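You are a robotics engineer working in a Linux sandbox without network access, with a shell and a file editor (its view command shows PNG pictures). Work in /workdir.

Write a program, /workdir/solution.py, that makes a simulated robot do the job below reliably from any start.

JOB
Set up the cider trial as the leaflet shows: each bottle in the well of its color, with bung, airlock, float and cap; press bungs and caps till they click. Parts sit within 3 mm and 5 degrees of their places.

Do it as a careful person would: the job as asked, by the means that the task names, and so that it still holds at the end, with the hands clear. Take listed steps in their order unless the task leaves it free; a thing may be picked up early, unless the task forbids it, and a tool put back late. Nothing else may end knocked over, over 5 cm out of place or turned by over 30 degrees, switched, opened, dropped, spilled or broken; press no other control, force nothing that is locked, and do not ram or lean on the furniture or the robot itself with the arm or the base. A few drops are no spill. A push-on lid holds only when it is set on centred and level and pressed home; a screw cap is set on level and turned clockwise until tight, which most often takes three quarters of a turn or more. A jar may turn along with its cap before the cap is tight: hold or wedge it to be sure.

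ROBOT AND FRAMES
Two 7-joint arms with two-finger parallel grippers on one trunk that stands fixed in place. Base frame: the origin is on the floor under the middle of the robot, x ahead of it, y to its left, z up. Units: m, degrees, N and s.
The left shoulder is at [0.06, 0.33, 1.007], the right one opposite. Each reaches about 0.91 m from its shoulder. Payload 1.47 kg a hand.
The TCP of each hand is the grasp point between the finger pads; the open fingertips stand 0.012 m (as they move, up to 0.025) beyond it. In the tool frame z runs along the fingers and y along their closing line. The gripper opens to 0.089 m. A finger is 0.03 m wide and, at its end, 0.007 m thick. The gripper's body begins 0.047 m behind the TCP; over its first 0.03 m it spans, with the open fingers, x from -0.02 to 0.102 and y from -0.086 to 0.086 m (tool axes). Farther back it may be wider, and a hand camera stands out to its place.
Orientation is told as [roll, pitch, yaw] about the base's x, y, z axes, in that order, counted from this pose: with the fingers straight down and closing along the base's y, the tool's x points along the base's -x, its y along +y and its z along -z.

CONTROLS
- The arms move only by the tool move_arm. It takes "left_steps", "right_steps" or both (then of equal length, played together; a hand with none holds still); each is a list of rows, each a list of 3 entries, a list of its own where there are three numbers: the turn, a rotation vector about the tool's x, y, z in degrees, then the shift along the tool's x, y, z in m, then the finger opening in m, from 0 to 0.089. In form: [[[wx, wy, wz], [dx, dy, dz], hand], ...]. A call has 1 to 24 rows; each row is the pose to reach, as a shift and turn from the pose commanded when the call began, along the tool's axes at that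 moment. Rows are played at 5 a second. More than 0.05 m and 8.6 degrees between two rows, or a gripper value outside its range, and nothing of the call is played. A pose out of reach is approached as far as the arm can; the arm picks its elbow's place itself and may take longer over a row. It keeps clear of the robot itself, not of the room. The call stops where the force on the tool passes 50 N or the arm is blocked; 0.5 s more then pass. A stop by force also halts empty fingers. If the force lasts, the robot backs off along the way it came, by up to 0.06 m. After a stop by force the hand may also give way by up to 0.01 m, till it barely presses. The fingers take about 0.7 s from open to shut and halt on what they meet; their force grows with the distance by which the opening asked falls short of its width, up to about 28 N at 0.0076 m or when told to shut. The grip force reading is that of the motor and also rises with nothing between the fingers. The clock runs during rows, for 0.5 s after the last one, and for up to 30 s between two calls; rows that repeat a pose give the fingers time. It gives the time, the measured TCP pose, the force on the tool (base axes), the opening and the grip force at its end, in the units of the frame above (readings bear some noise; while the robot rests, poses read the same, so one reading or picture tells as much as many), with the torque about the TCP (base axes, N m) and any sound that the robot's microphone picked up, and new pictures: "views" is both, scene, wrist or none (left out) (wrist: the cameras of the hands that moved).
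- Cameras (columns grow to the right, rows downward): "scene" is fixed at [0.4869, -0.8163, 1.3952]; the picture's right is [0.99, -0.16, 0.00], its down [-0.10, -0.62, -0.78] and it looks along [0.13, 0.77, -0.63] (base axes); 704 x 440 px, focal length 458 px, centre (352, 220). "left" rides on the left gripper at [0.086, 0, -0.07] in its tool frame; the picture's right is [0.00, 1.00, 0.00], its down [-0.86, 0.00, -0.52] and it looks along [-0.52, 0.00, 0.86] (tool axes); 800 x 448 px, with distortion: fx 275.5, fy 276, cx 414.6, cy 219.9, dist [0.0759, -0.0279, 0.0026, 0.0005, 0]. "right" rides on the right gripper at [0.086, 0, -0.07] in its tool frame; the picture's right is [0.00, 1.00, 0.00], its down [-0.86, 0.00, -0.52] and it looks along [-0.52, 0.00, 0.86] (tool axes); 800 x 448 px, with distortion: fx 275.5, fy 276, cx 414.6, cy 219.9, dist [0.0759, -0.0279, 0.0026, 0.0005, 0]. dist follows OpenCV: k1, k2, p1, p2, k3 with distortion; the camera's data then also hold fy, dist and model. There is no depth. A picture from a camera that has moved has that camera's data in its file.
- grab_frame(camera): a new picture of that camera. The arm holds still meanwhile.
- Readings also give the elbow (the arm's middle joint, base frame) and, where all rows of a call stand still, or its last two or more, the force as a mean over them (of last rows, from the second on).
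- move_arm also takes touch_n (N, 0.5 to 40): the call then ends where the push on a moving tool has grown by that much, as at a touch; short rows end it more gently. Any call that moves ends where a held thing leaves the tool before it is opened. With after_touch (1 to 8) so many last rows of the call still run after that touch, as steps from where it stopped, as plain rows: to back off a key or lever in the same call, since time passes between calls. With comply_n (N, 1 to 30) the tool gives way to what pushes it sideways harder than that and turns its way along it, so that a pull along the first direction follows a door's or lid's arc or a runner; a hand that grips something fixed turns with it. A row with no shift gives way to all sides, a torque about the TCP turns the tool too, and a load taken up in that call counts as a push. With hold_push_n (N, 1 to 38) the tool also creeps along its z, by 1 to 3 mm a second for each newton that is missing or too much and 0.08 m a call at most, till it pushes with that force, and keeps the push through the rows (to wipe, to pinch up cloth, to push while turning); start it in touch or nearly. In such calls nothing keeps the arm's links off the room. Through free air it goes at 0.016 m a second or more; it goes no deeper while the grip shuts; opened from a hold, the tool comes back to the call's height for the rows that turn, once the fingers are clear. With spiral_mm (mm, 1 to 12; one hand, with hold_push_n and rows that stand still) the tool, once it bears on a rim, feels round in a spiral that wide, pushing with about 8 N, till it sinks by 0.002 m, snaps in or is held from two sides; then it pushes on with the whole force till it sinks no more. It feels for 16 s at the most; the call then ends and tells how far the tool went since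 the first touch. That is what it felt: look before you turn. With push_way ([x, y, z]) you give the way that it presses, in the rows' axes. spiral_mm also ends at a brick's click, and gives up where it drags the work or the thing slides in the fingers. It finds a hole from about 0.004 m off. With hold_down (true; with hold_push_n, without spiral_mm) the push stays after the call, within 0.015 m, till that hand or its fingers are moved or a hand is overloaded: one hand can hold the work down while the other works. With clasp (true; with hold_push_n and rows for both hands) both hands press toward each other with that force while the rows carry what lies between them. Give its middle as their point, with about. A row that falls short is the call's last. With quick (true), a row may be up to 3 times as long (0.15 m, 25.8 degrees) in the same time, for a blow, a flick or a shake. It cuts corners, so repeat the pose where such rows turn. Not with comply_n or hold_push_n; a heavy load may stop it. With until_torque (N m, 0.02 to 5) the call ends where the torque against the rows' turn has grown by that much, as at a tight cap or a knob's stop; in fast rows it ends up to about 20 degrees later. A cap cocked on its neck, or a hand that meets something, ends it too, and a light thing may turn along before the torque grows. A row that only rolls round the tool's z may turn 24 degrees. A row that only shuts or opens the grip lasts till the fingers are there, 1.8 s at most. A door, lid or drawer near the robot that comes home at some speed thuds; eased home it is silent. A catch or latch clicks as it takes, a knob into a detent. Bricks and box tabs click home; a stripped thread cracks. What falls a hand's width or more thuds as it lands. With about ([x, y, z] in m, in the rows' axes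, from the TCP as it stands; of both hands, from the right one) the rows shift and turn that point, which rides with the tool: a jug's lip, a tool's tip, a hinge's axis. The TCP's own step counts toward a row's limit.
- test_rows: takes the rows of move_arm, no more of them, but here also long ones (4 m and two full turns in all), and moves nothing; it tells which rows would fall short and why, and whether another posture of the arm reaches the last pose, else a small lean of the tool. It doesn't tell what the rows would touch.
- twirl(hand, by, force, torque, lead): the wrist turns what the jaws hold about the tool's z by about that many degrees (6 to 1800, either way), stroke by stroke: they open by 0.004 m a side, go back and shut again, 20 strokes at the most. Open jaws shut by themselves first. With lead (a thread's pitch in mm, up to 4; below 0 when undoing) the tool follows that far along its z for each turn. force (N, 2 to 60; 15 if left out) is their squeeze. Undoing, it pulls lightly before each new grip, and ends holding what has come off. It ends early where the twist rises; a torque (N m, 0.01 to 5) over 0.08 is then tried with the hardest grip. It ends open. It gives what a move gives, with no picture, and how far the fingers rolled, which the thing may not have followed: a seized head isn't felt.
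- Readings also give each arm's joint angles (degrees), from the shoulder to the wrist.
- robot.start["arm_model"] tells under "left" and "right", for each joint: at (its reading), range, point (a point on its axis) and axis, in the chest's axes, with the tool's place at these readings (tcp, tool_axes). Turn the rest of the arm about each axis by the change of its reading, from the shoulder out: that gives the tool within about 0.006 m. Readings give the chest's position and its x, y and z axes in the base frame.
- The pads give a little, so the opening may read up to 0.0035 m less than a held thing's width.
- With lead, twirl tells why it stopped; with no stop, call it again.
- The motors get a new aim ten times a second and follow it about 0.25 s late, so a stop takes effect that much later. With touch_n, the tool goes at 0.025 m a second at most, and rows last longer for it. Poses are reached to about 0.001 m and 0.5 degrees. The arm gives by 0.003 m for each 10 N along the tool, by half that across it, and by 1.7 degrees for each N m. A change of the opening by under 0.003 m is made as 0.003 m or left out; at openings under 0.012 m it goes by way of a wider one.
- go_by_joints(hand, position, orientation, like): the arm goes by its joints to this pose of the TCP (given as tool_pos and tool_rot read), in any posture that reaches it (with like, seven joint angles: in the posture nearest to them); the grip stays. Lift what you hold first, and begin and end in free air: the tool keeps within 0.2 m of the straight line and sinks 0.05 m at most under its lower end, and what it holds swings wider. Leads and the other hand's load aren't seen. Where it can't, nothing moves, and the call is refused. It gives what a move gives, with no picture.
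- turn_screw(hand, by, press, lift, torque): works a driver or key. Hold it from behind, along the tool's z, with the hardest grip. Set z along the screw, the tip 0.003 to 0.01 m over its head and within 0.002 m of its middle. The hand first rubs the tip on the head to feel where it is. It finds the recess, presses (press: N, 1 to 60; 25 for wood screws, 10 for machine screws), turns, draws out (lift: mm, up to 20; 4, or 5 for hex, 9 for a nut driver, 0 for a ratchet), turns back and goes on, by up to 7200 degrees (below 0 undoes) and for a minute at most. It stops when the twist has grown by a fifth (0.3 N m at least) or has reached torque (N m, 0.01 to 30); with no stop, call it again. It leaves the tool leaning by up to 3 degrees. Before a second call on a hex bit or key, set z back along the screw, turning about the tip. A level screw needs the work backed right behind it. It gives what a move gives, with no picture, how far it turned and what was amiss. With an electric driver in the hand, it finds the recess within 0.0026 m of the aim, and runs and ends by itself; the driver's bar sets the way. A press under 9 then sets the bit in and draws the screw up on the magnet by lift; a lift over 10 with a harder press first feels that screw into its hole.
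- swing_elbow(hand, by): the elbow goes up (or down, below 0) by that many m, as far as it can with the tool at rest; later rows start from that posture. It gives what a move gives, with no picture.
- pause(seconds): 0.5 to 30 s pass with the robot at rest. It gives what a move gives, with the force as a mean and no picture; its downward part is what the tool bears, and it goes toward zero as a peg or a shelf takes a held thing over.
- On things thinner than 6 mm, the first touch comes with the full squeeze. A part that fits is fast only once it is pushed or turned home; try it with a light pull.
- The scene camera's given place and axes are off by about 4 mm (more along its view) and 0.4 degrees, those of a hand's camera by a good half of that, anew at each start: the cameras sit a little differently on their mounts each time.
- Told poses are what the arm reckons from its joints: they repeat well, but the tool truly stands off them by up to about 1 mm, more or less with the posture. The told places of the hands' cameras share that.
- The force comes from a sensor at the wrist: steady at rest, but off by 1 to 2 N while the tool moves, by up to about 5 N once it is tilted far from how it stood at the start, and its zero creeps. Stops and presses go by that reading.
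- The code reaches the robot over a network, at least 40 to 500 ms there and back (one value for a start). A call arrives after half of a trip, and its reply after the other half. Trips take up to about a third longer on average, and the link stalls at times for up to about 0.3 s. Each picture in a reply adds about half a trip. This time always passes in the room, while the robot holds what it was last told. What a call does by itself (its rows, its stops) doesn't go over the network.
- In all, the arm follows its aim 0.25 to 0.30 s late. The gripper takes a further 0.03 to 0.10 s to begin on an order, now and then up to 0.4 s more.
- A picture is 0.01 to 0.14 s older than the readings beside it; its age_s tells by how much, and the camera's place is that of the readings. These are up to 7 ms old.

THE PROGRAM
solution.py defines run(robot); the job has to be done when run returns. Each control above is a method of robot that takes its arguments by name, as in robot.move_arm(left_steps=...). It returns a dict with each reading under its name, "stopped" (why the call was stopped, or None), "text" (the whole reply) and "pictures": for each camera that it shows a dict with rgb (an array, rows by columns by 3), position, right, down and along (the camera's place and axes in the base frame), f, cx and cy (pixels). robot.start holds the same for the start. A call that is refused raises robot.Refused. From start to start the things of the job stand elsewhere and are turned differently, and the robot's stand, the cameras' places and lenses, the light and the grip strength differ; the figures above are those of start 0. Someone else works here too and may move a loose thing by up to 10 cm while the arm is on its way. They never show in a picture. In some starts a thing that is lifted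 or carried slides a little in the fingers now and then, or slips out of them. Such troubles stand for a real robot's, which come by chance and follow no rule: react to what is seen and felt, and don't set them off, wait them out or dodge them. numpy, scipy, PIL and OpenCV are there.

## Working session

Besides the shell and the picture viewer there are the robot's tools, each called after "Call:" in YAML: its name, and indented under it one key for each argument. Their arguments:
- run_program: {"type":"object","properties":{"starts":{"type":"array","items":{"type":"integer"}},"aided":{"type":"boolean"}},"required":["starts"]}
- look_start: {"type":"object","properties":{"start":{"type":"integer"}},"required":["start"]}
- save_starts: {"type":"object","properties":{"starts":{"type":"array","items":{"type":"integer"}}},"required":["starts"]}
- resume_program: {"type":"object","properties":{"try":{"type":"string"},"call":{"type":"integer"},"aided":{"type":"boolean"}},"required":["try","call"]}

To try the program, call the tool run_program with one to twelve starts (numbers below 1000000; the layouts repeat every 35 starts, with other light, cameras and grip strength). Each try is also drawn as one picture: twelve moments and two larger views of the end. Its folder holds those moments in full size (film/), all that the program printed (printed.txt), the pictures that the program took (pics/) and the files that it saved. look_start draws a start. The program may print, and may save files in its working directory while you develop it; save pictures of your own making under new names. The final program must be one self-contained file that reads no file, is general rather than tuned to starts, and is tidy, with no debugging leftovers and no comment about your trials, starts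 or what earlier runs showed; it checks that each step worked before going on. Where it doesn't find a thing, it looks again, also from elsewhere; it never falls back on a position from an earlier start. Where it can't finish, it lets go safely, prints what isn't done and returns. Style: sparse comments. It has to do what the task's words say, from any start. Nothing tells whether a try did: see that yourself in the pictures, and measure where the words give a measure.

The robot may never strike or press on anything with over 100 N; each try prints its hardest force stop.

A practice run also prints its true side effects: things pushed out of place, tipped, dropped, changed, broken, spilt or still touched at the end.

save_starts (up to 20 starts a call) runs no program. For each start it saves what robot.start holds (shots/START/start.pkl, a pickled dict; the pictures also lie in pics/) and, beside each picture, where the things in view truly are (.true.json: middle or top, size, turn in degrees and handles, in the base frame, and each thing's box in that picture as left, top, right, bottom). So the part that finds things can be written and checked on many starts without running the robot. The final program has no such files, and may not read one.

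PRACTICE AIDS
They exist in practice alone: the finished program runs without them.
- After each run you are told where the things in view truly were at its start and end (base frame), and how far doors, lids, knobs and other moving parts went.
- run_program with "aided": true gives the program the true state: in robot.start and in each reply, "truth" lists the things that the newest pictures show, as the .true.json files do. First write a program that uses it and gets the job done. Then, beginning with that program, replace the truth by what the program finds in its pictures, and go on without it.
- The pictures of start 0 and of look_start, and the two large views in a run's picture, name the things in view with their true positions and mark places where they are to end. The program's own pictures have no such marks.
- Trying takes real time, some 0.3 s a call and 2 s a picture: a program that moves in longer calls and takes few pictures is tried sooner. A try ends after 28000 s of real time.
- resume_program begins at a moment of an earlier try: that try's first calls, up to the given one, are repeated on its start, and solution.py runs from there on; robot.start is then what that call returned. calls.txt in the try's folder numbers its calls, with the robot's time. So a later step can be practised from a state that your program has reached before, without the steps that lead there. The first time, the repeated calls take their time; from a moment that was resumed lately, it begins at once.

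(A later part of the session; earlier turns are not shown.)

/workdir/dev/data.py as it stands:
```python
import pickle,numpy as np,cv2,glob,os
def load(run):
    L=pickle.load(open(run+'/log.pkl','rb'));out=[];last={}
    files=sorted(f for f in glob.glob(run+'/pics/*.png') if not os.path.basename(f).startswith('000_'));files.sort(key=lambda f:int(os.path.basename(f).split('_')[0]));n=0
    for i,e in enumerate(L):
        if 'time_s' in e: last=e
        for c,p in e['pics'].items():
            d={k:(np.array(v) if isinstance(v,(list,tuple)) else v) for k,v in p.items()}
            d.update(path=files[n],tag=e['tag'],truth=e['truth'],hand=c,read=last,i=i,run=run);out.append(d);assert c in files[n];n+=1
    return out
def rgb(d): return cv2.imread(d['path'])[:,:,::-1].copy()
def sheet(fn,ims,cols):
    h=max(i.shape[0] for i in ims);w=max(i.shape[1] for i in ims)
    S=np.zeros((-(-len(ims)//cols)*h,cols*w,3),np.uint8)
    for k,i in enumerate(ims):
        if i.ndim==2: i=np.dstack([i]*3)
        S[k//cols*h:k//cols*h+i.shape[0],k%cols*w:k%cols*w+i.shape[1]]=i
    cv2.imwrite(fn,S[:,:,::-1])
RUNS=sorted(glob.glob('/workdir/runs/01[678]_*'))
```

```bash
cd /workdir; ls runs | tail -20; ls runs/039_start57; cat runs/039_start57/out.txt | cut -c1-200 | head -150
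```

```text
036_start45
036_start46
036_start47
036_start48
037_start43
037_start46
037_start47
037_start48
038_start49
038_start50
038_start51
038_start52
038_start53
038_start54
038_start55
038_start56
039_start50
039_start56
039_start57
039_start58
cal.pkl
calls.txt
film
film.png
log.pkl
out.txt
pics
printed.txt
solution.py
   0.0 >survey #0 
   3.7    unfold left [  29.    1.    5.  112.   -0.   67. -146.] [  3. -24. -14. 126.  -0.  48. -11.]
   7.3    unfold right [  76.  -41.  -41.  120.  -26.   93. -139.] [  3. -25. -14. 127.  -0.  48. -11.]
  38.0 >mount #16  bottle[0.6166 0.3548 0.8841] site[ 0.833 -0.155]
  38.0  >plan #16  bottle[0.6166 0.3548 0.8841] site[ 0.833 -0.155]
  38.0   =plan (left G(3,30,w34) ([0.618 0.132 0.742] R(-20,30)))
  38.0  >pick #16  left bottle[0.6166 0.3548 0.8841] G(3,30,w34)
  50.1    =measure (bottle[0.616  0.3523 0.8842] 1.000)
  50.1    =measure (bottle[0.616  0.3523 0.8848] 1.000)
  52.7    =measure (bottle[0.6161 0.352  0.8846] 1.000)
  52.7    =measure (bottle[0.616  0.3521 0.8841] 1.000)
  56.0    =measure (bottle[0.6163 0.3524 0.8837] 1.000)
  56.0    =measure (bottle[0.616  0.3522 0.8831] 1.000)
  58.6   =pick True
  58.6  >put_down #23  left bottle[0.616  0.3522 0.8831] [0.618 0.132 0.742] R(-20,30)
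  70.1    stopped stopped in row 12 (left hand): the force on the tool changed by as much as was asked; the 
  70.1     release at [0.6166 0.1328 0.8832] F [ 0.   0.2 -2.6] part z 0.8756
  74.2  >plan #28  bottle[0.618 0.132 0.877] site[ 0.833 -0.155]
  74.2   =plan (right G(40,30,w34) None)
  74.2  >pick #28  right bottle[0.618 0.132 0.877] G(40,30,w34)
  91.1    =measure (bottle[0.619  0.1322 0.8772] 1.000)
  91.1    =measure (bottle[0.619  0.1322 0.8784] 1.000)
  93.5    =measure (bottle[0.619  0.1322 0.8781] 1.000)
  93.5    =measure (bottle[0.619  0.1322 0.8781] 1.000)
  96.8    =measure (bottle[0.619  0.132  0.8775] 1.000)
  96.8    =measure (bottle[0.619  0.1321 0.8777] 1.000)
  99.4   =pick True
  99.4  >insert #38  right bottle[0.619  0.1321 0.8777] site[ 0.833 -0.155]
 110.3    =find_held (bottle[ 0.7796 -0.1667  0.9325] 0.897)
 121.9     release at [ 0.832  -0.1546  0.8942] F [-1.9 -0.5  3. ] part z 0.8871
 126.9  >seated #46  bottle[ 0.8327 -0.1555  0.8873] site[ 0.833 -0.156]
 131.4    =measure (bottle[ 0.833  -0.1557  0.8859] 1.000)
 131.4   =seated True
 131.4 >mount #50  bottle[0.7933 0.3217 0.8865] site[ 0.816 -0.072]
 131.4  >plan #50  bottle[0.7933 0.3217 0.8865] site[ 0.816 -0.072]
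 131.4   =plan (left G(-1,45,w34) None)
 131.4  >pick #50  left bottle[0.7933 0.3217 0.8865] G(-1,45,w34)
 148.3    =measure (bottle[0.7932 0.3222 0.8864] 1.000)
 148.3    =measure (bottle[0.7932 0.3222 0.886 ] 1.000)
 151.2    =measure (bottle[0.7931 0.322  0.886 ] 1.000)
 151.2    =measure (bottle[0.7931 0.3221 0.8864] 1.000)
 154.3    =measure (bottle[0.7933 0.322  0.8864] 1.000)
 154.3    =measure (bottle[0.7932 0.322  0.8861] 1.000)
 156.6   =pick True
 156.6  >insert #61  left bottle[0.7932 0.322  0.8861] site[ 0.816 -0.072]
 168.2    =find_held (bottle[ 0.7673 -0.0475  0.9331][ 0.02 -0.02  1.  ] 0.968)
 177.9     release at [ 0.8081 -0.0687  0.8939] F [-1.2  2.6  6.4] part z 0.8885
 182.9  >seated #68  bottle[ 0.8143 -0.0718  0.8847] site[ 0.814 -0.072]
 187.8    =measure (bottle[ 0.8141 -0.0714  0.8842] 1.000)
 187.8   =seated True
 187.8 >mount #72  bottle[0.7056 0.3403 0.8843] site[0.797 0.012]
 187.8  >plan #72  bottle[0.7056 0.3403 0.8843] site[0.797 0.012]
 187.8   =plan (left G(1,30,w34) None)
 187.8  >pick #72  left bottle[0.7056 0.3403 0.8843] G(1,30,w34)
 195.6    =measure (bottle[0.7047 0.3372 0.8844] 1.000)
 195.6    =measure (bottle[0.7047 0.3372 0.885 ] 1.000)
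 198.1    =measure (bottle[0.7049 0.3371 0.8848] 1.000)
 198.1    =measure (bottle[0.7047 0.3371 0.8838] 1.000)
 201.4    =measure (bottle[0.705  0.3371 0.8835] 1.000)
 201.4    =measure (bottle[0.7047 0.3371 0.8828] 1.000)
 203.9   =pick True
 203.9  >insert #80  left bottle[0.7047 0.3371 0.8828] site[0.797 0.012]
 214.0    =find_held (bottle[0.7474 0.0327 0.9323] 0.959)
 225.6     release at [0.7953 0.0124 0.8923] F [-2.2  1.7  5.2] part z 0.8853
 230.6  >seated #88  bottle[0.7978 0.0116 0.884 ] site[0.798 0.012]
 235.2    =measure (bottle[0.7973 0.0121 0.8851] 1.000)
 235.2   =seated True
 235.2 >mount #92  bung[0.6005 0.2581 0.7801] site[ 0.831 -0.155]
 235.2  >plan #92  bung[0.6005 0.2581 0.7801] site[ 0.831 -0.155]
 235.2   =plan (right G(47,30,w36) None)
 235.2  >pick #92  right bung[0.6005 0.2581 0.7801] G(47,30,w36)
 257.6    =measure (bung[0.6008 0.2588 0.7805] 1.000)
 257.6    =measure (bung[0.6008 0.2588 0.7813] 1.000)
 260.1    =measure (bung[0.6013 0.2591 0.7809] 1.000)
 260.1    =measure (bung[0.6009 0.2588 0.7794] 1.000)
 263.1    =measure (bung[0.6012 0.2587 0.7794] 1.000)
 263.1    =measure (bung[0.601  0.2587 0.7792] 1.000)
 265.6   =pick True
 265.6  >insert #103  right bung[0.601  0.2587 0.7792] site[ 0.831 -0.155]
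 280.1    =find_held (bung[ 0.7793 -0.167   0.9286] 0.901)
 280.1    =measure (bottle[ 0.8331 -0.1556  0.8841] 1.000)
 289.1    stopped stopped in row 14 (right hand): the force on the tool changed by as much as was asked; the
 289.1     release at [ 0.8315 -0.1566  0.9226] F [-0.4  0.2 -3.8] part z 0.9027
 294.7  >seated #112  bung[ 0.8331 -0.1556  0.8961] site[ 0.831 -0.155]
 299.2    =measure (bung[ 0.8325 -0.1558  0.9041] 0.972)
 299.2   =seated True
 299.2  >press #116  bung[ 0.8325 -0.1558  0.9041] site[ 0.831 -0.155]
 320.7    heard snap
 346.2   =press True
 346.2 >mount #139  bung[0.6895 0.2435 0.7799] site[ 0.815 -0.072]
 346.2  >plan #139  bung[0.6895 0.2435 0.7799] site[ 0.815 -0.072]
 346.2   =plan (right G(42,40,w36) None)
 346.2  >pick #139  right bung[0.6895 0.2435 0.7799] G(42,40,w36)
 354.3    =measure (bung[0.6898 0.2432 0.7802] 1.000)
 354.3    =measure (bung[0.6898 0.2432 0.7811] 1.000)
 357.3    =measure (bung[0.6902 0.2435 0.7811] 1.000)
 357.3    =measure (bung[0.69   0.2434 0.78  ] 1.000)
 360.0    =measure (bung[0.6901 0.2434 0.7803] 1.000)
 360.0    =measure (bung[0.69   0.2434 0.7801] 0.996)
 362.5   =pick True
 362.5  >insert #147  right bung[0.69   0.2434 0.7801] site[ 0.815 -0.072]
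 372.9    =find_held (bung[ 0.7641 -0.0886  0.9308] 0.910)
 372.9    =measure (bottle[ 0.8152 -0.0715  0.884 ] 1.000)
 381.0    stopped stopped in row 13 (right hand): the force on the tool changed by as much as was asked; the
 381.0     release at [ 0.8096 -0.0738  0.9228] F [ 0.2  0.4 -4.6] part z 0.9048
 386.6  >seated #155  bung[ 0.8152 -0.0715  0.896 ] site[ 0.815 -0.072]
 391.4    =measure (bung[ 0.8154 -0.072   0.9048] 0.985)
 391.4   =seated True
 391.4  >press #159  bung[ 0.8154 -0.072   0.9048] site[ 0.815 -0.072]
 411.5    heard snap
 436.8   =press True
 436.8 >mount #181  bung[0.7782 0.2286 0.7801] site[0.798 0.012]
 436.8  >plan #181  bung[0.7782 0.2286 0.7801] site[0.798 0.012]
 436.8   =plan (left G(-8,30,w36) None)
 436.8  >pick #181  left bung[0.7782 0.2286 0.7801] G(-8,30,w36)
 451.6    =measure (bung[0.7775 0.2283 0.7801] 1.000)
 451.6    =measure (bung[0.7775 0.2283 0.78  ] 1.000)
 454.2    =measure (bung[0.7781 0.2283 0.7796] 1.000)
 454.2    =measure (bung[0.7776 0.2283 0.7776] 1.000)
 457.2    =measure (bung[0.7779 0.2285 0.7771] 0.981)
 457.2    =measure (bung[0.7776 0.2284 0.7767] 0.977)
 459.8   =pick True
 459.8  >insert #190  left bung[0.7776 0.2284 0.7767] site[0.798 0.012]
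 467.2    =find_held (bung[0.7456 0.0346 0.9268] 0.968)
 467.2    =measure (bottle[0.7976 0.0123 0.884 ] 1.000)
 475.6     release at [0.7955 0.0119 0.9258] F [-1.6  1.1  8. ] part z 0.9022
 479.8  >seated #197  bung[0.7976 0.0123 0.896 ] site[0.798 0.012]
 484.4    =measure (bung[0.7966 0.0119 0.9063] 0.977)
 484.4   =seated True
 484.4  >press #201  bung[0.7966 0.0119 0.9063] site[0.798 0.012]
 504.5    heard snap
 533.6   =press True
 533.6 >pick #225  right airlock[ 0.5899 -0.2813  0.8303] G(5,30,w33)
 548.8   =measure (airlock[ 0.5897 -0.2816  0.8306] 1.000)
 548.8   =measure (airlock[ 0.5897 -0.2816  0.8315] 1.000)
 551.3   =measure (airlock[ 0.5895 -0.2816  0.8315] 1.000)
 551.3   =measure (airlock[ 0.5897 -0.2816  0.832 ] 0.987)
 554.8   =measure (airlock[ 0.5894 -0.2814  0.8314] 0.973)
 554.8   =measure (airlock[ 0.5896 -0.2815  0.832 ] 0.981)
 557.3  =pick True
 563.1    DROP gap airlock [ 0.621 -0.232  0.827]
 566.9 >mount #238  airlock[ 0.5896 -0.2815  0.832 ] site[0.798 0.012]
 566.9  >search #238  airlock[ 0.5896 -0.2815  0.832 ]
 576.2    =identify (airlock[ 0.5743 -0.2975  0.7695][-0.11 -0.98 -0.14] 0.170)
 576.2    =identify (airlock[ 0.5672 -0.1987  0.7561][-0.04  0.93 -0.37] 0.994)
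 576.2    =identify (airlock[ 0.5698 -0.2496  0.7766][ 0.05 -0.93  0.38] 0.814)
 576.2    =identify (airlock[0.7524 0.038  0.7679][-0.92 -0.36  0.15] 0.731)
 576.2    =identify (airlock[ 0.6364 -0.7074  0.7672][-0.55 -0.82  0.14] 0.503)
 576.2   >examine #242  airlock[ 0.5672 -0.1987  0.7561][-0.04  0.93 -0.37]
 590.1     =identify (airlock[ 0.5671 -0.1979  0.7567][-0.04  0.93 -0.36] 0.871) cpu 7s
```

```bash
cd /workdir; sed -n 150,420p runs/039_start57/out.txt | grep -v "=measure" | cut -c1-190 | head -140
```

```text
 590.1     =identify (airlock[ 0.5671 -0.1979  0.7567][-0.04  0.93 -0.36] 0.871) cpu 7s
 590.1    =examine (airlock[ 0.5671 -0.1979  0.7567][-0.04  0.93 -0.36] 0.871) cpu 8s
 590.1  >plan #248  airlock[ 0.5671 -0.1979  0.7567][-0.04  0.93 -0.36] site[0.798 0.012]
 590.1   =plan (left G(272,45,w33) ([ 0.618 -0.168  0.742] R(-63,30)))
 590.1  >pick #248  left airlock[ 0.5671 -0.1979  0.7567][-0.04  0.93 -0.36] G(272,45,w33)
 627.0   =pick True
 627.0  >put_down #258  left airlock[ 0.5665 -0.1981  0.7546][-0.04  0.93 -0.37] [ 0.618 -0.168  0.742] R(-63,30)
 634.3    stopped stopped in row 13 (left hand): the force on the tool changed by as much as was asked; the 
 634.3     release at [ 0.6172 -0.1656  0.7754] F [-0.3  0.1  1.2] part z 0.7558
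 638.5  >plan #262  airlock[ 0.6054 -0.1436  0.7587][-0.46  0.89  0.  ] site[0.798 0.012]
 638.5   =plan (right G(117,-25,w33) None)
 638.5  >pick #262  right airlock[ 0.6054 -0.1436  0.7587][-0.46  0.89  0.  ] G(117,-25,w33)
 671.6   =pick True
 671.6  >insert #272  right airlock[ 0.6055 -0.1418  0.7588][-0.46  0.89  0.  ] site[0.798 0.012]
 681.0    =find_held (airlock[ 0.7134 -0.0277  0.996 ][0.03 0.01 1.  ] 0.920)
 694.7    stopped stopped in row 17 (right hand): the force on the tool changed by as much as was asked; the
 694.7     release at [0.7866 0.0069 0.9445] F [-0.6 -0.2  0.1] part z 0.9554
 699.1  >seated #281  airlock[0.8002 0.0122 0.951 ] site[0.798 0.012]
 706.0   =seated True
 706.0 >pick #285  right airlock[ 0.6798 -0.282   0.8304] G(4,30,w33)
 720.7  =pick True
 731.3    DROP gap airlock [ 0.681 -0.237  0.827]
 735.5 >mount #296  airlock[ 0.6797 -0.2826  0.832 ] site[ 0.815 -0.072]
 735.5  >search #296  airlock[ 0.6797 -0.2826  0.832 ]
 745.0    =identify (airlock[ 0.6659 -0.2894  0.8359] 0.000)
 745.0    =identify (airlock[ 0.7366 -0.0927  0.7587][-0.57  0.82 -0.01] 1.000)
 745.0    =identify (airlock[0.75   0.0404 0.7664][-0.98 -0.19 -0.01] 0.675)
 745.0    =identify (airlock[ 0.7366 -0.0927  0.7587][-0.57  0.82 -0.01] 0.994)
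 745.0    =identify (airlock[ 0.6814 -0.7167  0.7549][-0.49 -0.87 -0.08] 0.554)
 745.0   >examine #300  airlock[ 0.7366 -0.0927  0.7587][-0.57  0.82 -0.01]
 757.8     =identify (airlock[ 0.7363 -0.093   0.7586][-0.58  0.82 -0.  ] 0.982) cpu 7s
 757.8    =examine (airlock[ 0.7363 -0.093   0.7586][-0.58  0.82 -0.  ] 0.982) cpu 7s
 757.8  >plan #306  airlock[ 0.7363 -0.093   0.7586][-0.58  0.82 -0.  ] site[ 0.815 -0.072]
 757.8   =plan (right G(395,30,w79 s-12 r-12) ([ 0.672 -0.141  0.742] R(17,30)))
 757.8  >pick #306  right airlock[ 0.7363 -0.093   0.7586][-0.58  0.82 -0.  ] G(395,30,w79 s-12 r-12)
 782.8 PRINT The airlock: the fingers did not close on it.
 782.8  >recover #314  airlock[ 0.7361 -0.0932  0.7597][-0.58  0.82  0.01]
 784.7  >seated #315  airlock[ 0.7361 -0.0932  0.7597][-0.58  0.82  0.01] site[ 0.815 -0.072]
 790.5    =identify (airlock[ 0.8354 -0.0383  0.9212][0.42 0.73 0.54] 0.059) cpu 8s
 790.5   =seated False cpu 8s
 790.5  >search #319  airlock[ 0.7361 -0.0932  0.7597][-0.58  0.82  0.01]
 806.0    =identify (airlock[ 0.7506 -0.1084  0.7575][-0.36  0.93 -0.  ] 0.940)
 806.0    =identify (airlock[ 0.7501 -0.1088  0.7558][-0.39  0.92 -0.02] 0.992)
 806.0    =identify (airlock[ 0.7501 -0.1088  0.7558][-0.39  0.92 -0.02] 0.992)
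 806.0    =identify (airlock[0.8384 0.0569 0.7571][ 0.98  0.2  -0.03] 0.527)
 806.0    =identify (airlock[0.855  0.3357 0.76  ][-0.53  0.85 -0.  ] 0.332)
 806.0   >examine #323  airlock[ 0.7501 -0.1088  0.7558][-0.39  0.92 -0.02]
 820.2     =identify (airlock[ 0.7501 -0.1087  0.7586][-0.39  0.92 -0.01] 0.967) cpu 7s
 820.2    =examine (airlock[ 0.7501 -0.1087  0.7586][-0.39  0.92 -0.01] 0.967) cpu 8s
 820.2  >plan #329  airlock[ 0.7501 -0.1087  0.7586][-0.39  0.92 -0.01] site[ 0.815 -0.072]
 820.2   =plan (right G(383,45,w79 s0 r-12) ([ 0.672 -0.141  0.742] R(-4,30)))
 820.2  >pick #329  right airlock[ 0.7501 -0.1087  0.7586][-0.39  0.92 -0.01] G(383,45,w79 s0 r-12)
 845.2 PRINT The airlock: the fingers did not close on it.
 845.2  >recover #337  airlock[ 0.7493 -0.1089  0.7583][-0.39  0.92 -0.  ]
 847.1  >seated #338  airlock[ 0.7493 -0.1089  0.7583][-0.39  0.92 -0.  ] site[ 0.815 -0.072]
 852.9    =identify (airlock[ 0.7893 -0.105   0.9136][-0.7  -0.59 -0.4 ] 0.014) cpu 8s
 852.9   =seated False cpu 8s
 852.9  >search #342  airlock[ 0.7493 -0.1089  0.7583][-0.39  0.92 -0.  ]
 868.1    =identify (airlock[ 0.7786 -0.1796  0.7586][ 0.34 -0.94  0.01] 0.724)
 868.1    =identify (airlock[ 0.7598 -0.1278  0.7587][-0.34  0.94  0.01] 0.976)
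 868.1    =identify (airlock[ 0.7598 -0.1276  0.7604][-0.34  0.94  0.04] 0.984)
 868.1    =identify (airlock[0.8316 0.0656 0.7641][0.29 0.95 0.1 ] 0.602)
 868.1    =identify (airlock[0.8855 0.2971 0.7593][ 0.52 -0.85  0.07] 0.401)
 868.1   >examine #346  airlock[ 0.7598 -0.1276  0.7604][-0.34  0.94  0.04]
 882.5     =identify (airlock[ 0.7785 -0.1795  0.7591][ 0.34 -0.94 -0.  ] 0.740) cpu 7s
 882.5    =examine (airlock[ 0.7785 -0.1795  0.7591][ 0.34 -0.94 -0.  ] 0.740) cpu 7s
 882.5  >plan #352  airlock[ 0.7785 -0.1795  0.7591][ 0.34 -0.94 -0.  ] site[ 0.815 -0.072]
 882.5   =plan (right G(20,45,w79 s0 r-12) ([ 0.618 -0.108  0.742] R(64,30)))
 882.5  >pick #352  right airlock[ 0.7785 -0.1795  0.7591][ 0.34 -0.94 -0.  ] G(20,45,w79 s0 r-12)
 908.0 PRINT The airlock: the fingers did not close on it.
 908.0  >recover #360  airlock[ 0.778  -0.1797  0.7579][ 0.34 -0.94 -0.01]
 909.9  >seated #361  airlock[ 0.778  -0.1797  0.7579][ 0.34 -0.94 -0.01] site[ 0.815 -0.072]
 915.3    =identify (airlock[ 0.7885 -0.1038  0.9118][-0.71 -0.55 -0.45] 0.000) cpu 8s
 915.3   =seated False cpu 8s
 915.3  >search #365  airlock[ 0.778  -0.1797  0.7579][ 0.34 -0.94 -0.01]
 930.3    =identify (airlock[ 0.7588 -0.1238  0.7575][-0.34  0.94  0.  ] 0.992)
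 930.3    =identify (airlock[ 0.7588 -0.1238  0.7575][-0.34  0.94  0.  ] 0.992)
 930.3    =identify (airlock[ 0.7588 -0.1238  0.7575][-0.34  0.94  0.  ] 0.992)
 930.3    =identify (airlock[0.8315 0.0664 0.7631][0.29 0.95 0.06] 0.549)
 930.3    =identify (airlock[0.8564 0.3383 0.7553][-0.44  0.89 -0.1 ] 0.330)
 930.3   >examine #369  airlock[ 0.7588 -0.1238  0.7575][-0.34  0.94  0.  ]
 944.7     =identify (airlock[ 0.7777 -0.1756  0.7592][ 0.34 -0.94 -0.  ] 0.760) cpu 7s
 944.7    =examine (airlock[ 0.7777 -0.1756  0.7592][ 0.34 -0.94 -0.  ] 0.760) cpu 7s
 944.7  >plan #375  airlock[ 0.7777 -0.1756  0.7592][ 0.34 -0.94 -0.  ] site[ 0.815 -0.072]
 944.7   =plan (right G(20,60,w79t) ([ 0.618 -0.108  0.742] R(64,30)))
 944.7  >pick #375  right airlock[ 0.7777 -0.1756  0.7592][ 0.34 -0.94 -0.  ] G(20,60,w79t)
 962.1    stopped stopped in row 8 (right hand): the force on the tool changed by as much as was asked; the 
 962.1 PRINT The airlock: a finger met something.
 962.1  >recover #380  airlock[ 0.7774 -0.1759  0.7573][ 0.34 -0.94  0.01]
 964.1  >seated #381  airlock[ 0.7774 -0.1759  0.7573][ 0.34 -0.94  0.01] site[ 0.815 -0.072]
 969.8    =identify (airlock[ 0.8372 -0.0391  0.9295][0.4  0.65 0.64] 0.017) cpu 9s
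 969.8   =seated False cpu 9s
 969.8  >search #385  airlock[ 0.7774 -0.1759  0.7573][ 0.34 -0.94  0.01]
 985.5    =identify (airlock[ 0.7766 -0.1724  0.758 ][ 0.36 -0.93  0.  ] 0.761)
 985.5    =identify (airlock[ 0.757  -0.121   0.7581][-0.36  0.93  0.  ] 1.000)
 985.5    =identify (airlock[ 0.757  -0.121   0.7577][-0.36  0.93 -0.  ] 1.000)
 985.5    =identify (airlock[0.8386 0.0575 0.7638][0.98 0.19 0.11] 0.560)
 985.5    =identify (airlock[0.8826 0.2934 0.7634][ 0.48 -0.87  0.12] 0.423)
 985.5   >examine #389  airlock[ 0.757  -0.121   0.7581][-0.36  0.93  0.  ]
1000.6     =identify (airlock[ 0.7765 -0.1722  0.7588][ 0.36 -0.93 -0.  ] 0.754) cpu 8s
1000.6    =examine (airlock[ 0.7765 -0.1722  0.7588][ 0.36 -0.93 -0.  ] 0.754) cpu 8s
1000.6  >plan #395  airlock[ 0.7765 -0.1722  0.7588][ 0.36 -0.93 -0.  ] site[ 0.815 -0.072]
1000.6   =plan (right G(21,60,w79t) ([ 0.618 -0.108  0.742] R(64,30)))
1000.6  >pick #395  right airlock[ 0.7765 -0.1722  0.7588][ 0.36 -0.93 -0.  ] G(21,60,w79t)
1024.0 PRINT The airlock: the fingers did not close on it.
1024.0  >recover #403  airlock[ 0.777  -0.1753  0.7603][ 0.36 -0.93  0.12]
1025.9 >mount #404  airlock[ 0.77   -0.2824  0.8307] site[ 0.831 -0.155]
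1025.9  >plan #404  airlock[ 0.77   -0.2824  0.8307] site[ 0.831 -0.155]
1025.9   =plan (right G(4,30,w33) None)
1025.9  >pick #404  right airlock[ 0.77   -0.2824  0.8307] G(4,30,w33)
1038.8   =pick True
1038.8  >insert #411  right airlock[ 0.7698 -0.283   0.8326] site[ 0.831 -0.155]
1043.7    =find_held (airlock[ 0.7794 -0.1686  0.9948] 0.754)
1057.1    stopped stopped in row 18 (right hand): the force on the tool changed by as much as was asked; the
1057.1     release at [ 0.8364 -0.1546  0.9542] F [-1.1  0.   0.2] part z 0.9540
1061.0  >seated #419  airlock[ 0.8383 -0.1539  0.9512] site[ 0.831 -0.155]
1065.5   =seated True
1065.5 >mount #423  airlock[ 0.777  -0.1753  0.7603][ 0.36 -0.93  0.12] site[ 0.815 -0.072]
1065.5  >plan #423  airlock[ 0.777  -0.1753  0.7603][ 0.36 -0.93  0.12] site[ 0.815 -0.072]
1065.5   =plan (right G(21,60,w79t) ([ 0.672 -0.081  0.742] R(22,30)))
1065.5  >pick #423  right airlock[ 0.777  -0.1753  0.7603][ 0.36 -0.93  0.12] G(21,60,w79t)
1069.8   =pick False
1069.8  >plan #425  airlock[ 0.772  -0.1606  0.7576][ 0.53 -0.85  0.03] site[ 0.815 -0.072]
1069.8   =plan (right G(32,60,w79t) ([ 0.672 -0.081  0.742] R(22,30)))
1069.8  >pick #425  right airlock[ 0.772  -0.1606  0.7576][ 0.53 -0.85  0.03] G(32,60,w79t)
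1079.4   =pick False
1079.4  >plan #431  airlock[ 0.774  -0.1646  0.7608][ 0.54 -0.84  0.05] site[ 0.815 -0.072]
1079.4   =plan (right G(33,30,w79 s-6 r-12) ([ 0.672 -0.081  0.742] R(22,30)))
1079.4  >pick #431  right airlock[ 0.774  -0.1646  0.7608][ 0.54 -0.84  0.05] G(33,30,w79 s-6 r-12)
1086.5 PRINT The airlock: it is not where it was.
1086.5  >recover #433  airlock[ 0.774  -0.1646  0.7608][ 0.54 -0.84  0.05]
1089.0  >search #434  airlock[ 0.774  -0.1646  0.7608][ 0.54 -0.84  0.05]
1095.3    =identify (airlock[ 0.7357 -0.1542  0.762 ][-1.   -0.05 -0.02] 0.068)
1095.3    =identify (airlock[ 0.7078 -0.1301  0.7579][-0.59  0.8   0.  ] 0.994)
1095.3    =identify (airlock[ 0.7078 -0.1301  0.7579][-0.59  0.8  -0.  ] 1.000)
1095.3    =identify (airlock[ 0.6303 -0.6322  0.7593][-1.    0.03 -0.01] 0.590)
1095.3    =identify (airlock[ 0.6908 -0.6346  0.7588][-1.   -0.01 -0.01] 0.817)
1095.3   >examine #438  airlock[ 0.7078 -0.1301  0.7579][-0.59  0.8  -0.  ]
1108.8     =identify (airlock[ 0.7074 -0.1303  0.7591][-0.59  0.81 -0.  ] 0.989) cpu 8s
1108.8    =examine (airlock[ 0.7074 -0.1303  0.7591][-0.59  0.81 -0.  ] 0.989) cpu 8s
```

```bash
cd /workdir/dev; cat v3.py; cat lg.py; cat ev2.py; cat wrap.py | head -120
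```

```text
def standing(part):
    return abs(part.axis[2]) > 0.8


def sloped(azimuth, slope):
    return heading(azimuth) * np.cos(np.radians(slope)) + UP * np.sin(np.radians(slope))


def placed(kind, place, axis, floor):
    """A part with this axis that touches the floor, with its body over the place."""
    part = Part(kind, np.zeros(3), axis)
    return Part(kind, np.r_[(place - part.body)[:2], floor - part.bottom()], axis)


def resting(kind, place, axis, floor):
    """The same, once it has settled from that axis."""
    stays = abs(axis[2]) > 0.8 and kind is not AIRLOCK
    return placed(kind, place, UP * np.sign(axis[2]) if stays else sloped(bearing(axis), kind.slope), floor)


def filled(part, views):
    """The share of a part's silhouette that has its colour."""
    points = np.concatenate([part.body + share * (part.pieces()[0] - part.body) for share in (0.4, 0.6, 0.8)])
    values = [[0.0]]
    for view in views:
        uv = view.project(points)
        values.append(sample(view.shows(part.kind.name), uv)[view.inside(uv)])
    return float(np.concatenate(values).mean())


def plain(part, views):
    """True if the middle of the part's top shows nothing but one colour."""
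    points = part.top + rings(*((radius, 0) for radius in np.arange(0.001, 0.01, 0.002)))
    return all(np.linalg.norm(sample(view.edges(None), view.project(points)).std(0)) < 0.13 for view in views)


def hollowness(part, views):
    """How much the top face looks like an open end, a light rim round a dim inside: above 0 if it does."""
    radius, axes, values = part.kind.width / 2, lean(part.axis), []
    for view in views:
        if angle(part.axis, unit(view.eye - part.top)) < 64:
            uv = [view.project(part.top + rings((radius - inset, 0)) @ axes.T) for inset in (0.001, 0.0016, 0.0042)]
            outer, inner, inside = (np.log(sample(view.rgb, ring).sum(1) + 20) for ring in uv)
            values += list((np.maximum(outer, inner) - inside)[view.inside(uv[0])])
    return np.median(values) - 0.16 if len(values) > 20 else 0.0


def identify(kind, views, place, floors, slopes=(0,)):
    """The pose in which a part near this place best explains the pictures, and how well it does."""
    axes = [UP] + [-UP] * (kind is BUNG)
    azimuths = {BOTTLE: [], FLOAT: range(0, 180, 15), CAP: range(0, 180, 20)}.get(kind, range(0, 360, 20))
    axes += [sloped(azimuth, kind.slope + slope) for azimuth in azimuths for slope in slopes]
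    parts = [placed(kind, place, axis, floor) for axis in axes for floor in floors]
    for search, keep in ((0.016, 10), (0.008, 4), (0, 1)):
        fits = [measure(part, views, kind.fallen, search, 0.005, 0.001 if kind is BOTTLE else 0.15) for part in parts]
        scored = [(quality * ramp(filled(part, views), 0.1, 0.55), part) for part, quality in fits]
        scored.sort(key=lambda s: -s[0])
        parts = [part for _, part in scored[:keep]]
    score, part = scored[0]
    if standing(part):
        axis = UP * np.sign(part.axis[2])
        level, quality = measure(Part(kind, part.middle + axis * kind.height / 2, axis), views, kind.fallen, 0.003)
        part = level if quality > score - 0.2 else part
    return part, score


def right_way_round(part, views):
    """The part, turned end for end if the pictures show its open end where its top should be."""
    if part.kind in (FLOAT, CAP):
        top, bottom = (hollowness(end, views) for end in (part, part.flipped()))
        if top > bottom:
            return part.flipped()
    return part
import pickle,sys,numpy as np,glob
from core import *
np.set_printoptions(suppress=True,precision=4,linewidth=220)
def L(run): return pickle.load(open(glob.glob('/workdir/runs/'+run)[0]+'/log.pkl','rb'))
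NAME={'bottle':'bottle','bung':'rubber bung','airlock':'airlock','float':'airlock float','cap':'dust cap','block':'block'}
def show(run,a,b,h,kind=None):
    G=L(run);sh=np.array([.06,.33 if h=='left' else -.33,1.007])
    for i in range(a,b):
        e=G[i]
        if 'time_s' not in e: continue
        p=np.array(e[h+'_tool_pos']);R=Rotation.from_euler('xyz',e[h+'_tool_rot'],degrees=True).as_matrix()@FLIP
        x,y,z=(p-sh)@R-[0,0,.247];s=''
        if kind and e['truth']:
            T=[t for t in e['truth'] if t['name'].endswith(NAME[kind])]
            if T: t=min(T,key=lambda t:np.linalg.norm(p-t['centre']));s='%s %d'%(t['centre'],t['tilt'])
        print(i,e['time_s'],p,'az%.0f t%.0f'%(azimuth_of(R),np.degrees(np.arctan2(R[2,0],-R[2,2]))),'sl%.0f'%(1000*(.6488-np.hypot(z,np.hypot(x,y)-.076))),'F',np.round(e[h+'_contact_force'],1),'g',e[h+'_finger_gap'],np.int32(e[h+'_joint angles']),s,(e['stopped'] or '')[10:50],[k for k in e if 'short' in k or 'reach' in k] or '')
if __name__=='__main__': show(sys.argv[1],int(sys.argv[2]),int(sys.argv[3]),*sys.argv[4:])
import pickle,glob,os,numpy as np,cv2
from core import *
from data import load,rgb,sheet
np.set_printoptions(suppress=True,precision=3,linewidth=220)
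def runs(p): return sorted(glob.glob('/workdir/runs/'+p))
_C={}
def view(d):
    r=d['run']
    if r not in _C: _C[r]=pickle.load(open(r+'/cal.pkl','rb')) if os.path.exists(r+'/cal.pkl') else {h:pickle.load(open('/workdir/dev/cal.pkl','rb'))[r,h] for h in('left','right')}
    c=d['hand'];e=d['read'];p=dict(d);p['rgb']=rgb(d)
    return View(p,np.array(e[c+'_tool_pos']),Rotation.from_euler('xyz',e[c+'_tool_rot'],degrees=True).as_matrix()@FLIP,e[c+'_finger_gap'],*_C[r][c])
def top(o): return np.array([*o['centre'][:2],o['foot_top_z'][1]])
NAME={'bottle':'bottle','bung':'rubber bung','airlock':'airlock','float':'airlock float','cap':'dust cap','block':'block'}
KD={k.name:k for k in KINDS}
def things(d,kind): return [t for t in d['truth'] if t['name'].endswith(NAME[kind])]
def closest(d,kind,p): return min(things(d,kind),key=lambda t:np.linalg.norm(np.array(t['centre'])[:len(p)]-p))
def crop(v,p,w=50,s=4,marks=()):
    u=v.project(p).round().astype(int);im=cv2.getRectSubPix(np.clip(v.lens['rgb']*1.,0,255).astype(np.uint8),(2*w+1,2*w+1),(float(u[0]),float(u[1])))
    im=cv2.resize(im,None,fx=s,fy=s,interpolation=cv2.INTER_CUBIC)
    for P in marks:
        for q in (v.project(P)-u+w+.5)*s-.5: cv2.circle(im,(int(round(q[0])),int(round(q[1]))),1,(255,0,255),-1)
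    return im


# ---- dev harness
import pickle, builtins, time, traceback
np.set_printoptions(suppress=True, precision=4, linewidth=220)
OUT = open('out.txt', 'w'); LOG = []; STATE = {'tag': '', 't': 0, 'truth': None}
def note(*a): builtins.print('%6.1f' % STATE['t'], *a, file=OUT, flush=True)
def print(*a): note('PRINT', *a); builtins.print(*a)
class Spy:
    def __init__(s, r): s.r = r; s.start = r.start; s.Refused = r.Refused
    def __getattr__(s, k):
        f = getattr(s.r, k)
        def g(**kw):
            r = f(**kw)
            e = {a: b for a, b in r.items() if a not in ('pictures', 'text')}; e['call'] = k; e['tag'] = STATE['tag']
            e['pics'] = {c: {a: b for a, b in p.items() if a != 'rgb'} for c, p in r['pictures'].items()}
            e.setdefault('truth', None); STATE['t'] = r.get('time_s', STATE['t']); STATE['truth'] = e['truth'] or STATE['truth']
            if r.get('heard'): note('   heard', r['heard'])
            if r.get('stopped'): note('   stopped', r['stopped'][:90])
            LOG.append(e); return r
        return g
def brief(x):
    if isinstance(x, Part): return '%s%s%s' % (x.kind.name, x.top.round(4), '' if x.axis[2] > .9999 else x.axis.round(2))
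    if isinstance(x, Hand): return x.name
    if isinstance(x, Grasp): return 'G(%.0f,%.0f,w%.0f%s)' % (x.azimuth, x.tilt, x.width * 1000, 't' * (x.spare < .02) + (' s%.0f r%d' % (1000 * x.shift, x.roll) if x.shift or x.roll else ''))
    if isinstance(x, (tuple, list)): return '(' + ' '.join(brief(y) for y in x) + ')'
    if isinstance(x, np.ndarray): return str(x.round(3)) if x.ndim == 1 else 'R(%.0f,%.0f)' % (azimuth_of(x), np.degrees(np.arctan2(x[2, 0], -x[2, 2]))) if x.shape == (3, 3) else ''
    if isinstance(x, float): return '%.3f' % x
    if isinstance(x, Site): return 'site%s' % x.mouth[:2].round(3)
    if isinstance(x, (View, Job)): return ''
    return x.name if isinstance(x, Kind) else str(x)
DEPTH = [0]; QUIET = [0]
def traced(name, f, tagged=True):
    def g(*a, **k):
        old = STATE['tag']
        if tagged: STATE['tag'] = name + ' ' + ' '.join(x.kind.name for x in a if isinstance(x, Part)); note(' ' * DEPTH[0] + '>' + name, '#%d' % len(LOG), *map(brief, a))
        QUIET[0] += name == 'identify'; DEPTH[0] += 1; t0 = time.process_time()
        try:
            r = f(*a, **k)
            if r is not None and (tagged or not (old.startswith(('survey', 'search', 'examine')) or QUIET[0] and name == 'measure') or name == 'identify'): note(' ' * DEPTH[0] + '=' + name, brief(r), *(['cpu %.0fs' % (time.process_time() - t0)] if time.process_time() - t0 > 3 else []))
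            return r
        finally: STATE['tag'] = old; DEPTH[0] -= 1; QUIET[0] -= name == 'identify'
    return g
for n in ('survey', 'mount', 'search', 'examine', 'plan', 'pick', 'put_down', 'insert', 'seated', 'press', 'recover'): setattr(Job, n, traced(n, getattr(Job, n)))
for n in ('measure', 'find_held', 'identify'): globals()[n] = traced(n, globals()[n], False)
_release = Job.release
def release(s, hand, part, pose):
    note('    release at', hand.measured()[0], 'F', hand.read('contact_force'), 'part z %.4f' % carried(hand.load, *hand.measured()).top[2]); return _release(s, hand, part, pose)
Job.release = release
_unfold = Hand.unfold
def unfold(s):
    a = s.read('joint angles'); _unfold(s); note('   unfold', s.name, a.round(), s.read('joint angles').round())
Hand.unfold = unfold

def run(robot, _run=run):
    global JOB
    try: _run(Spy(robot))
    except Exception: note(traceback.format_exc()); raise
    finally:
        pickle.dump(LOG, open('log.pkl', 'wb'))
_adjust = Hand.adjust
def adjust(s, *a):
    r = _adjust(s, *a); STATE.setdefault('cal', {})[s.name] = (s.mount, s.gains); pickle.dump(STATE['cal'], open('cal.pkl', 'wb')); return r
Hand.adjust = adjust
```

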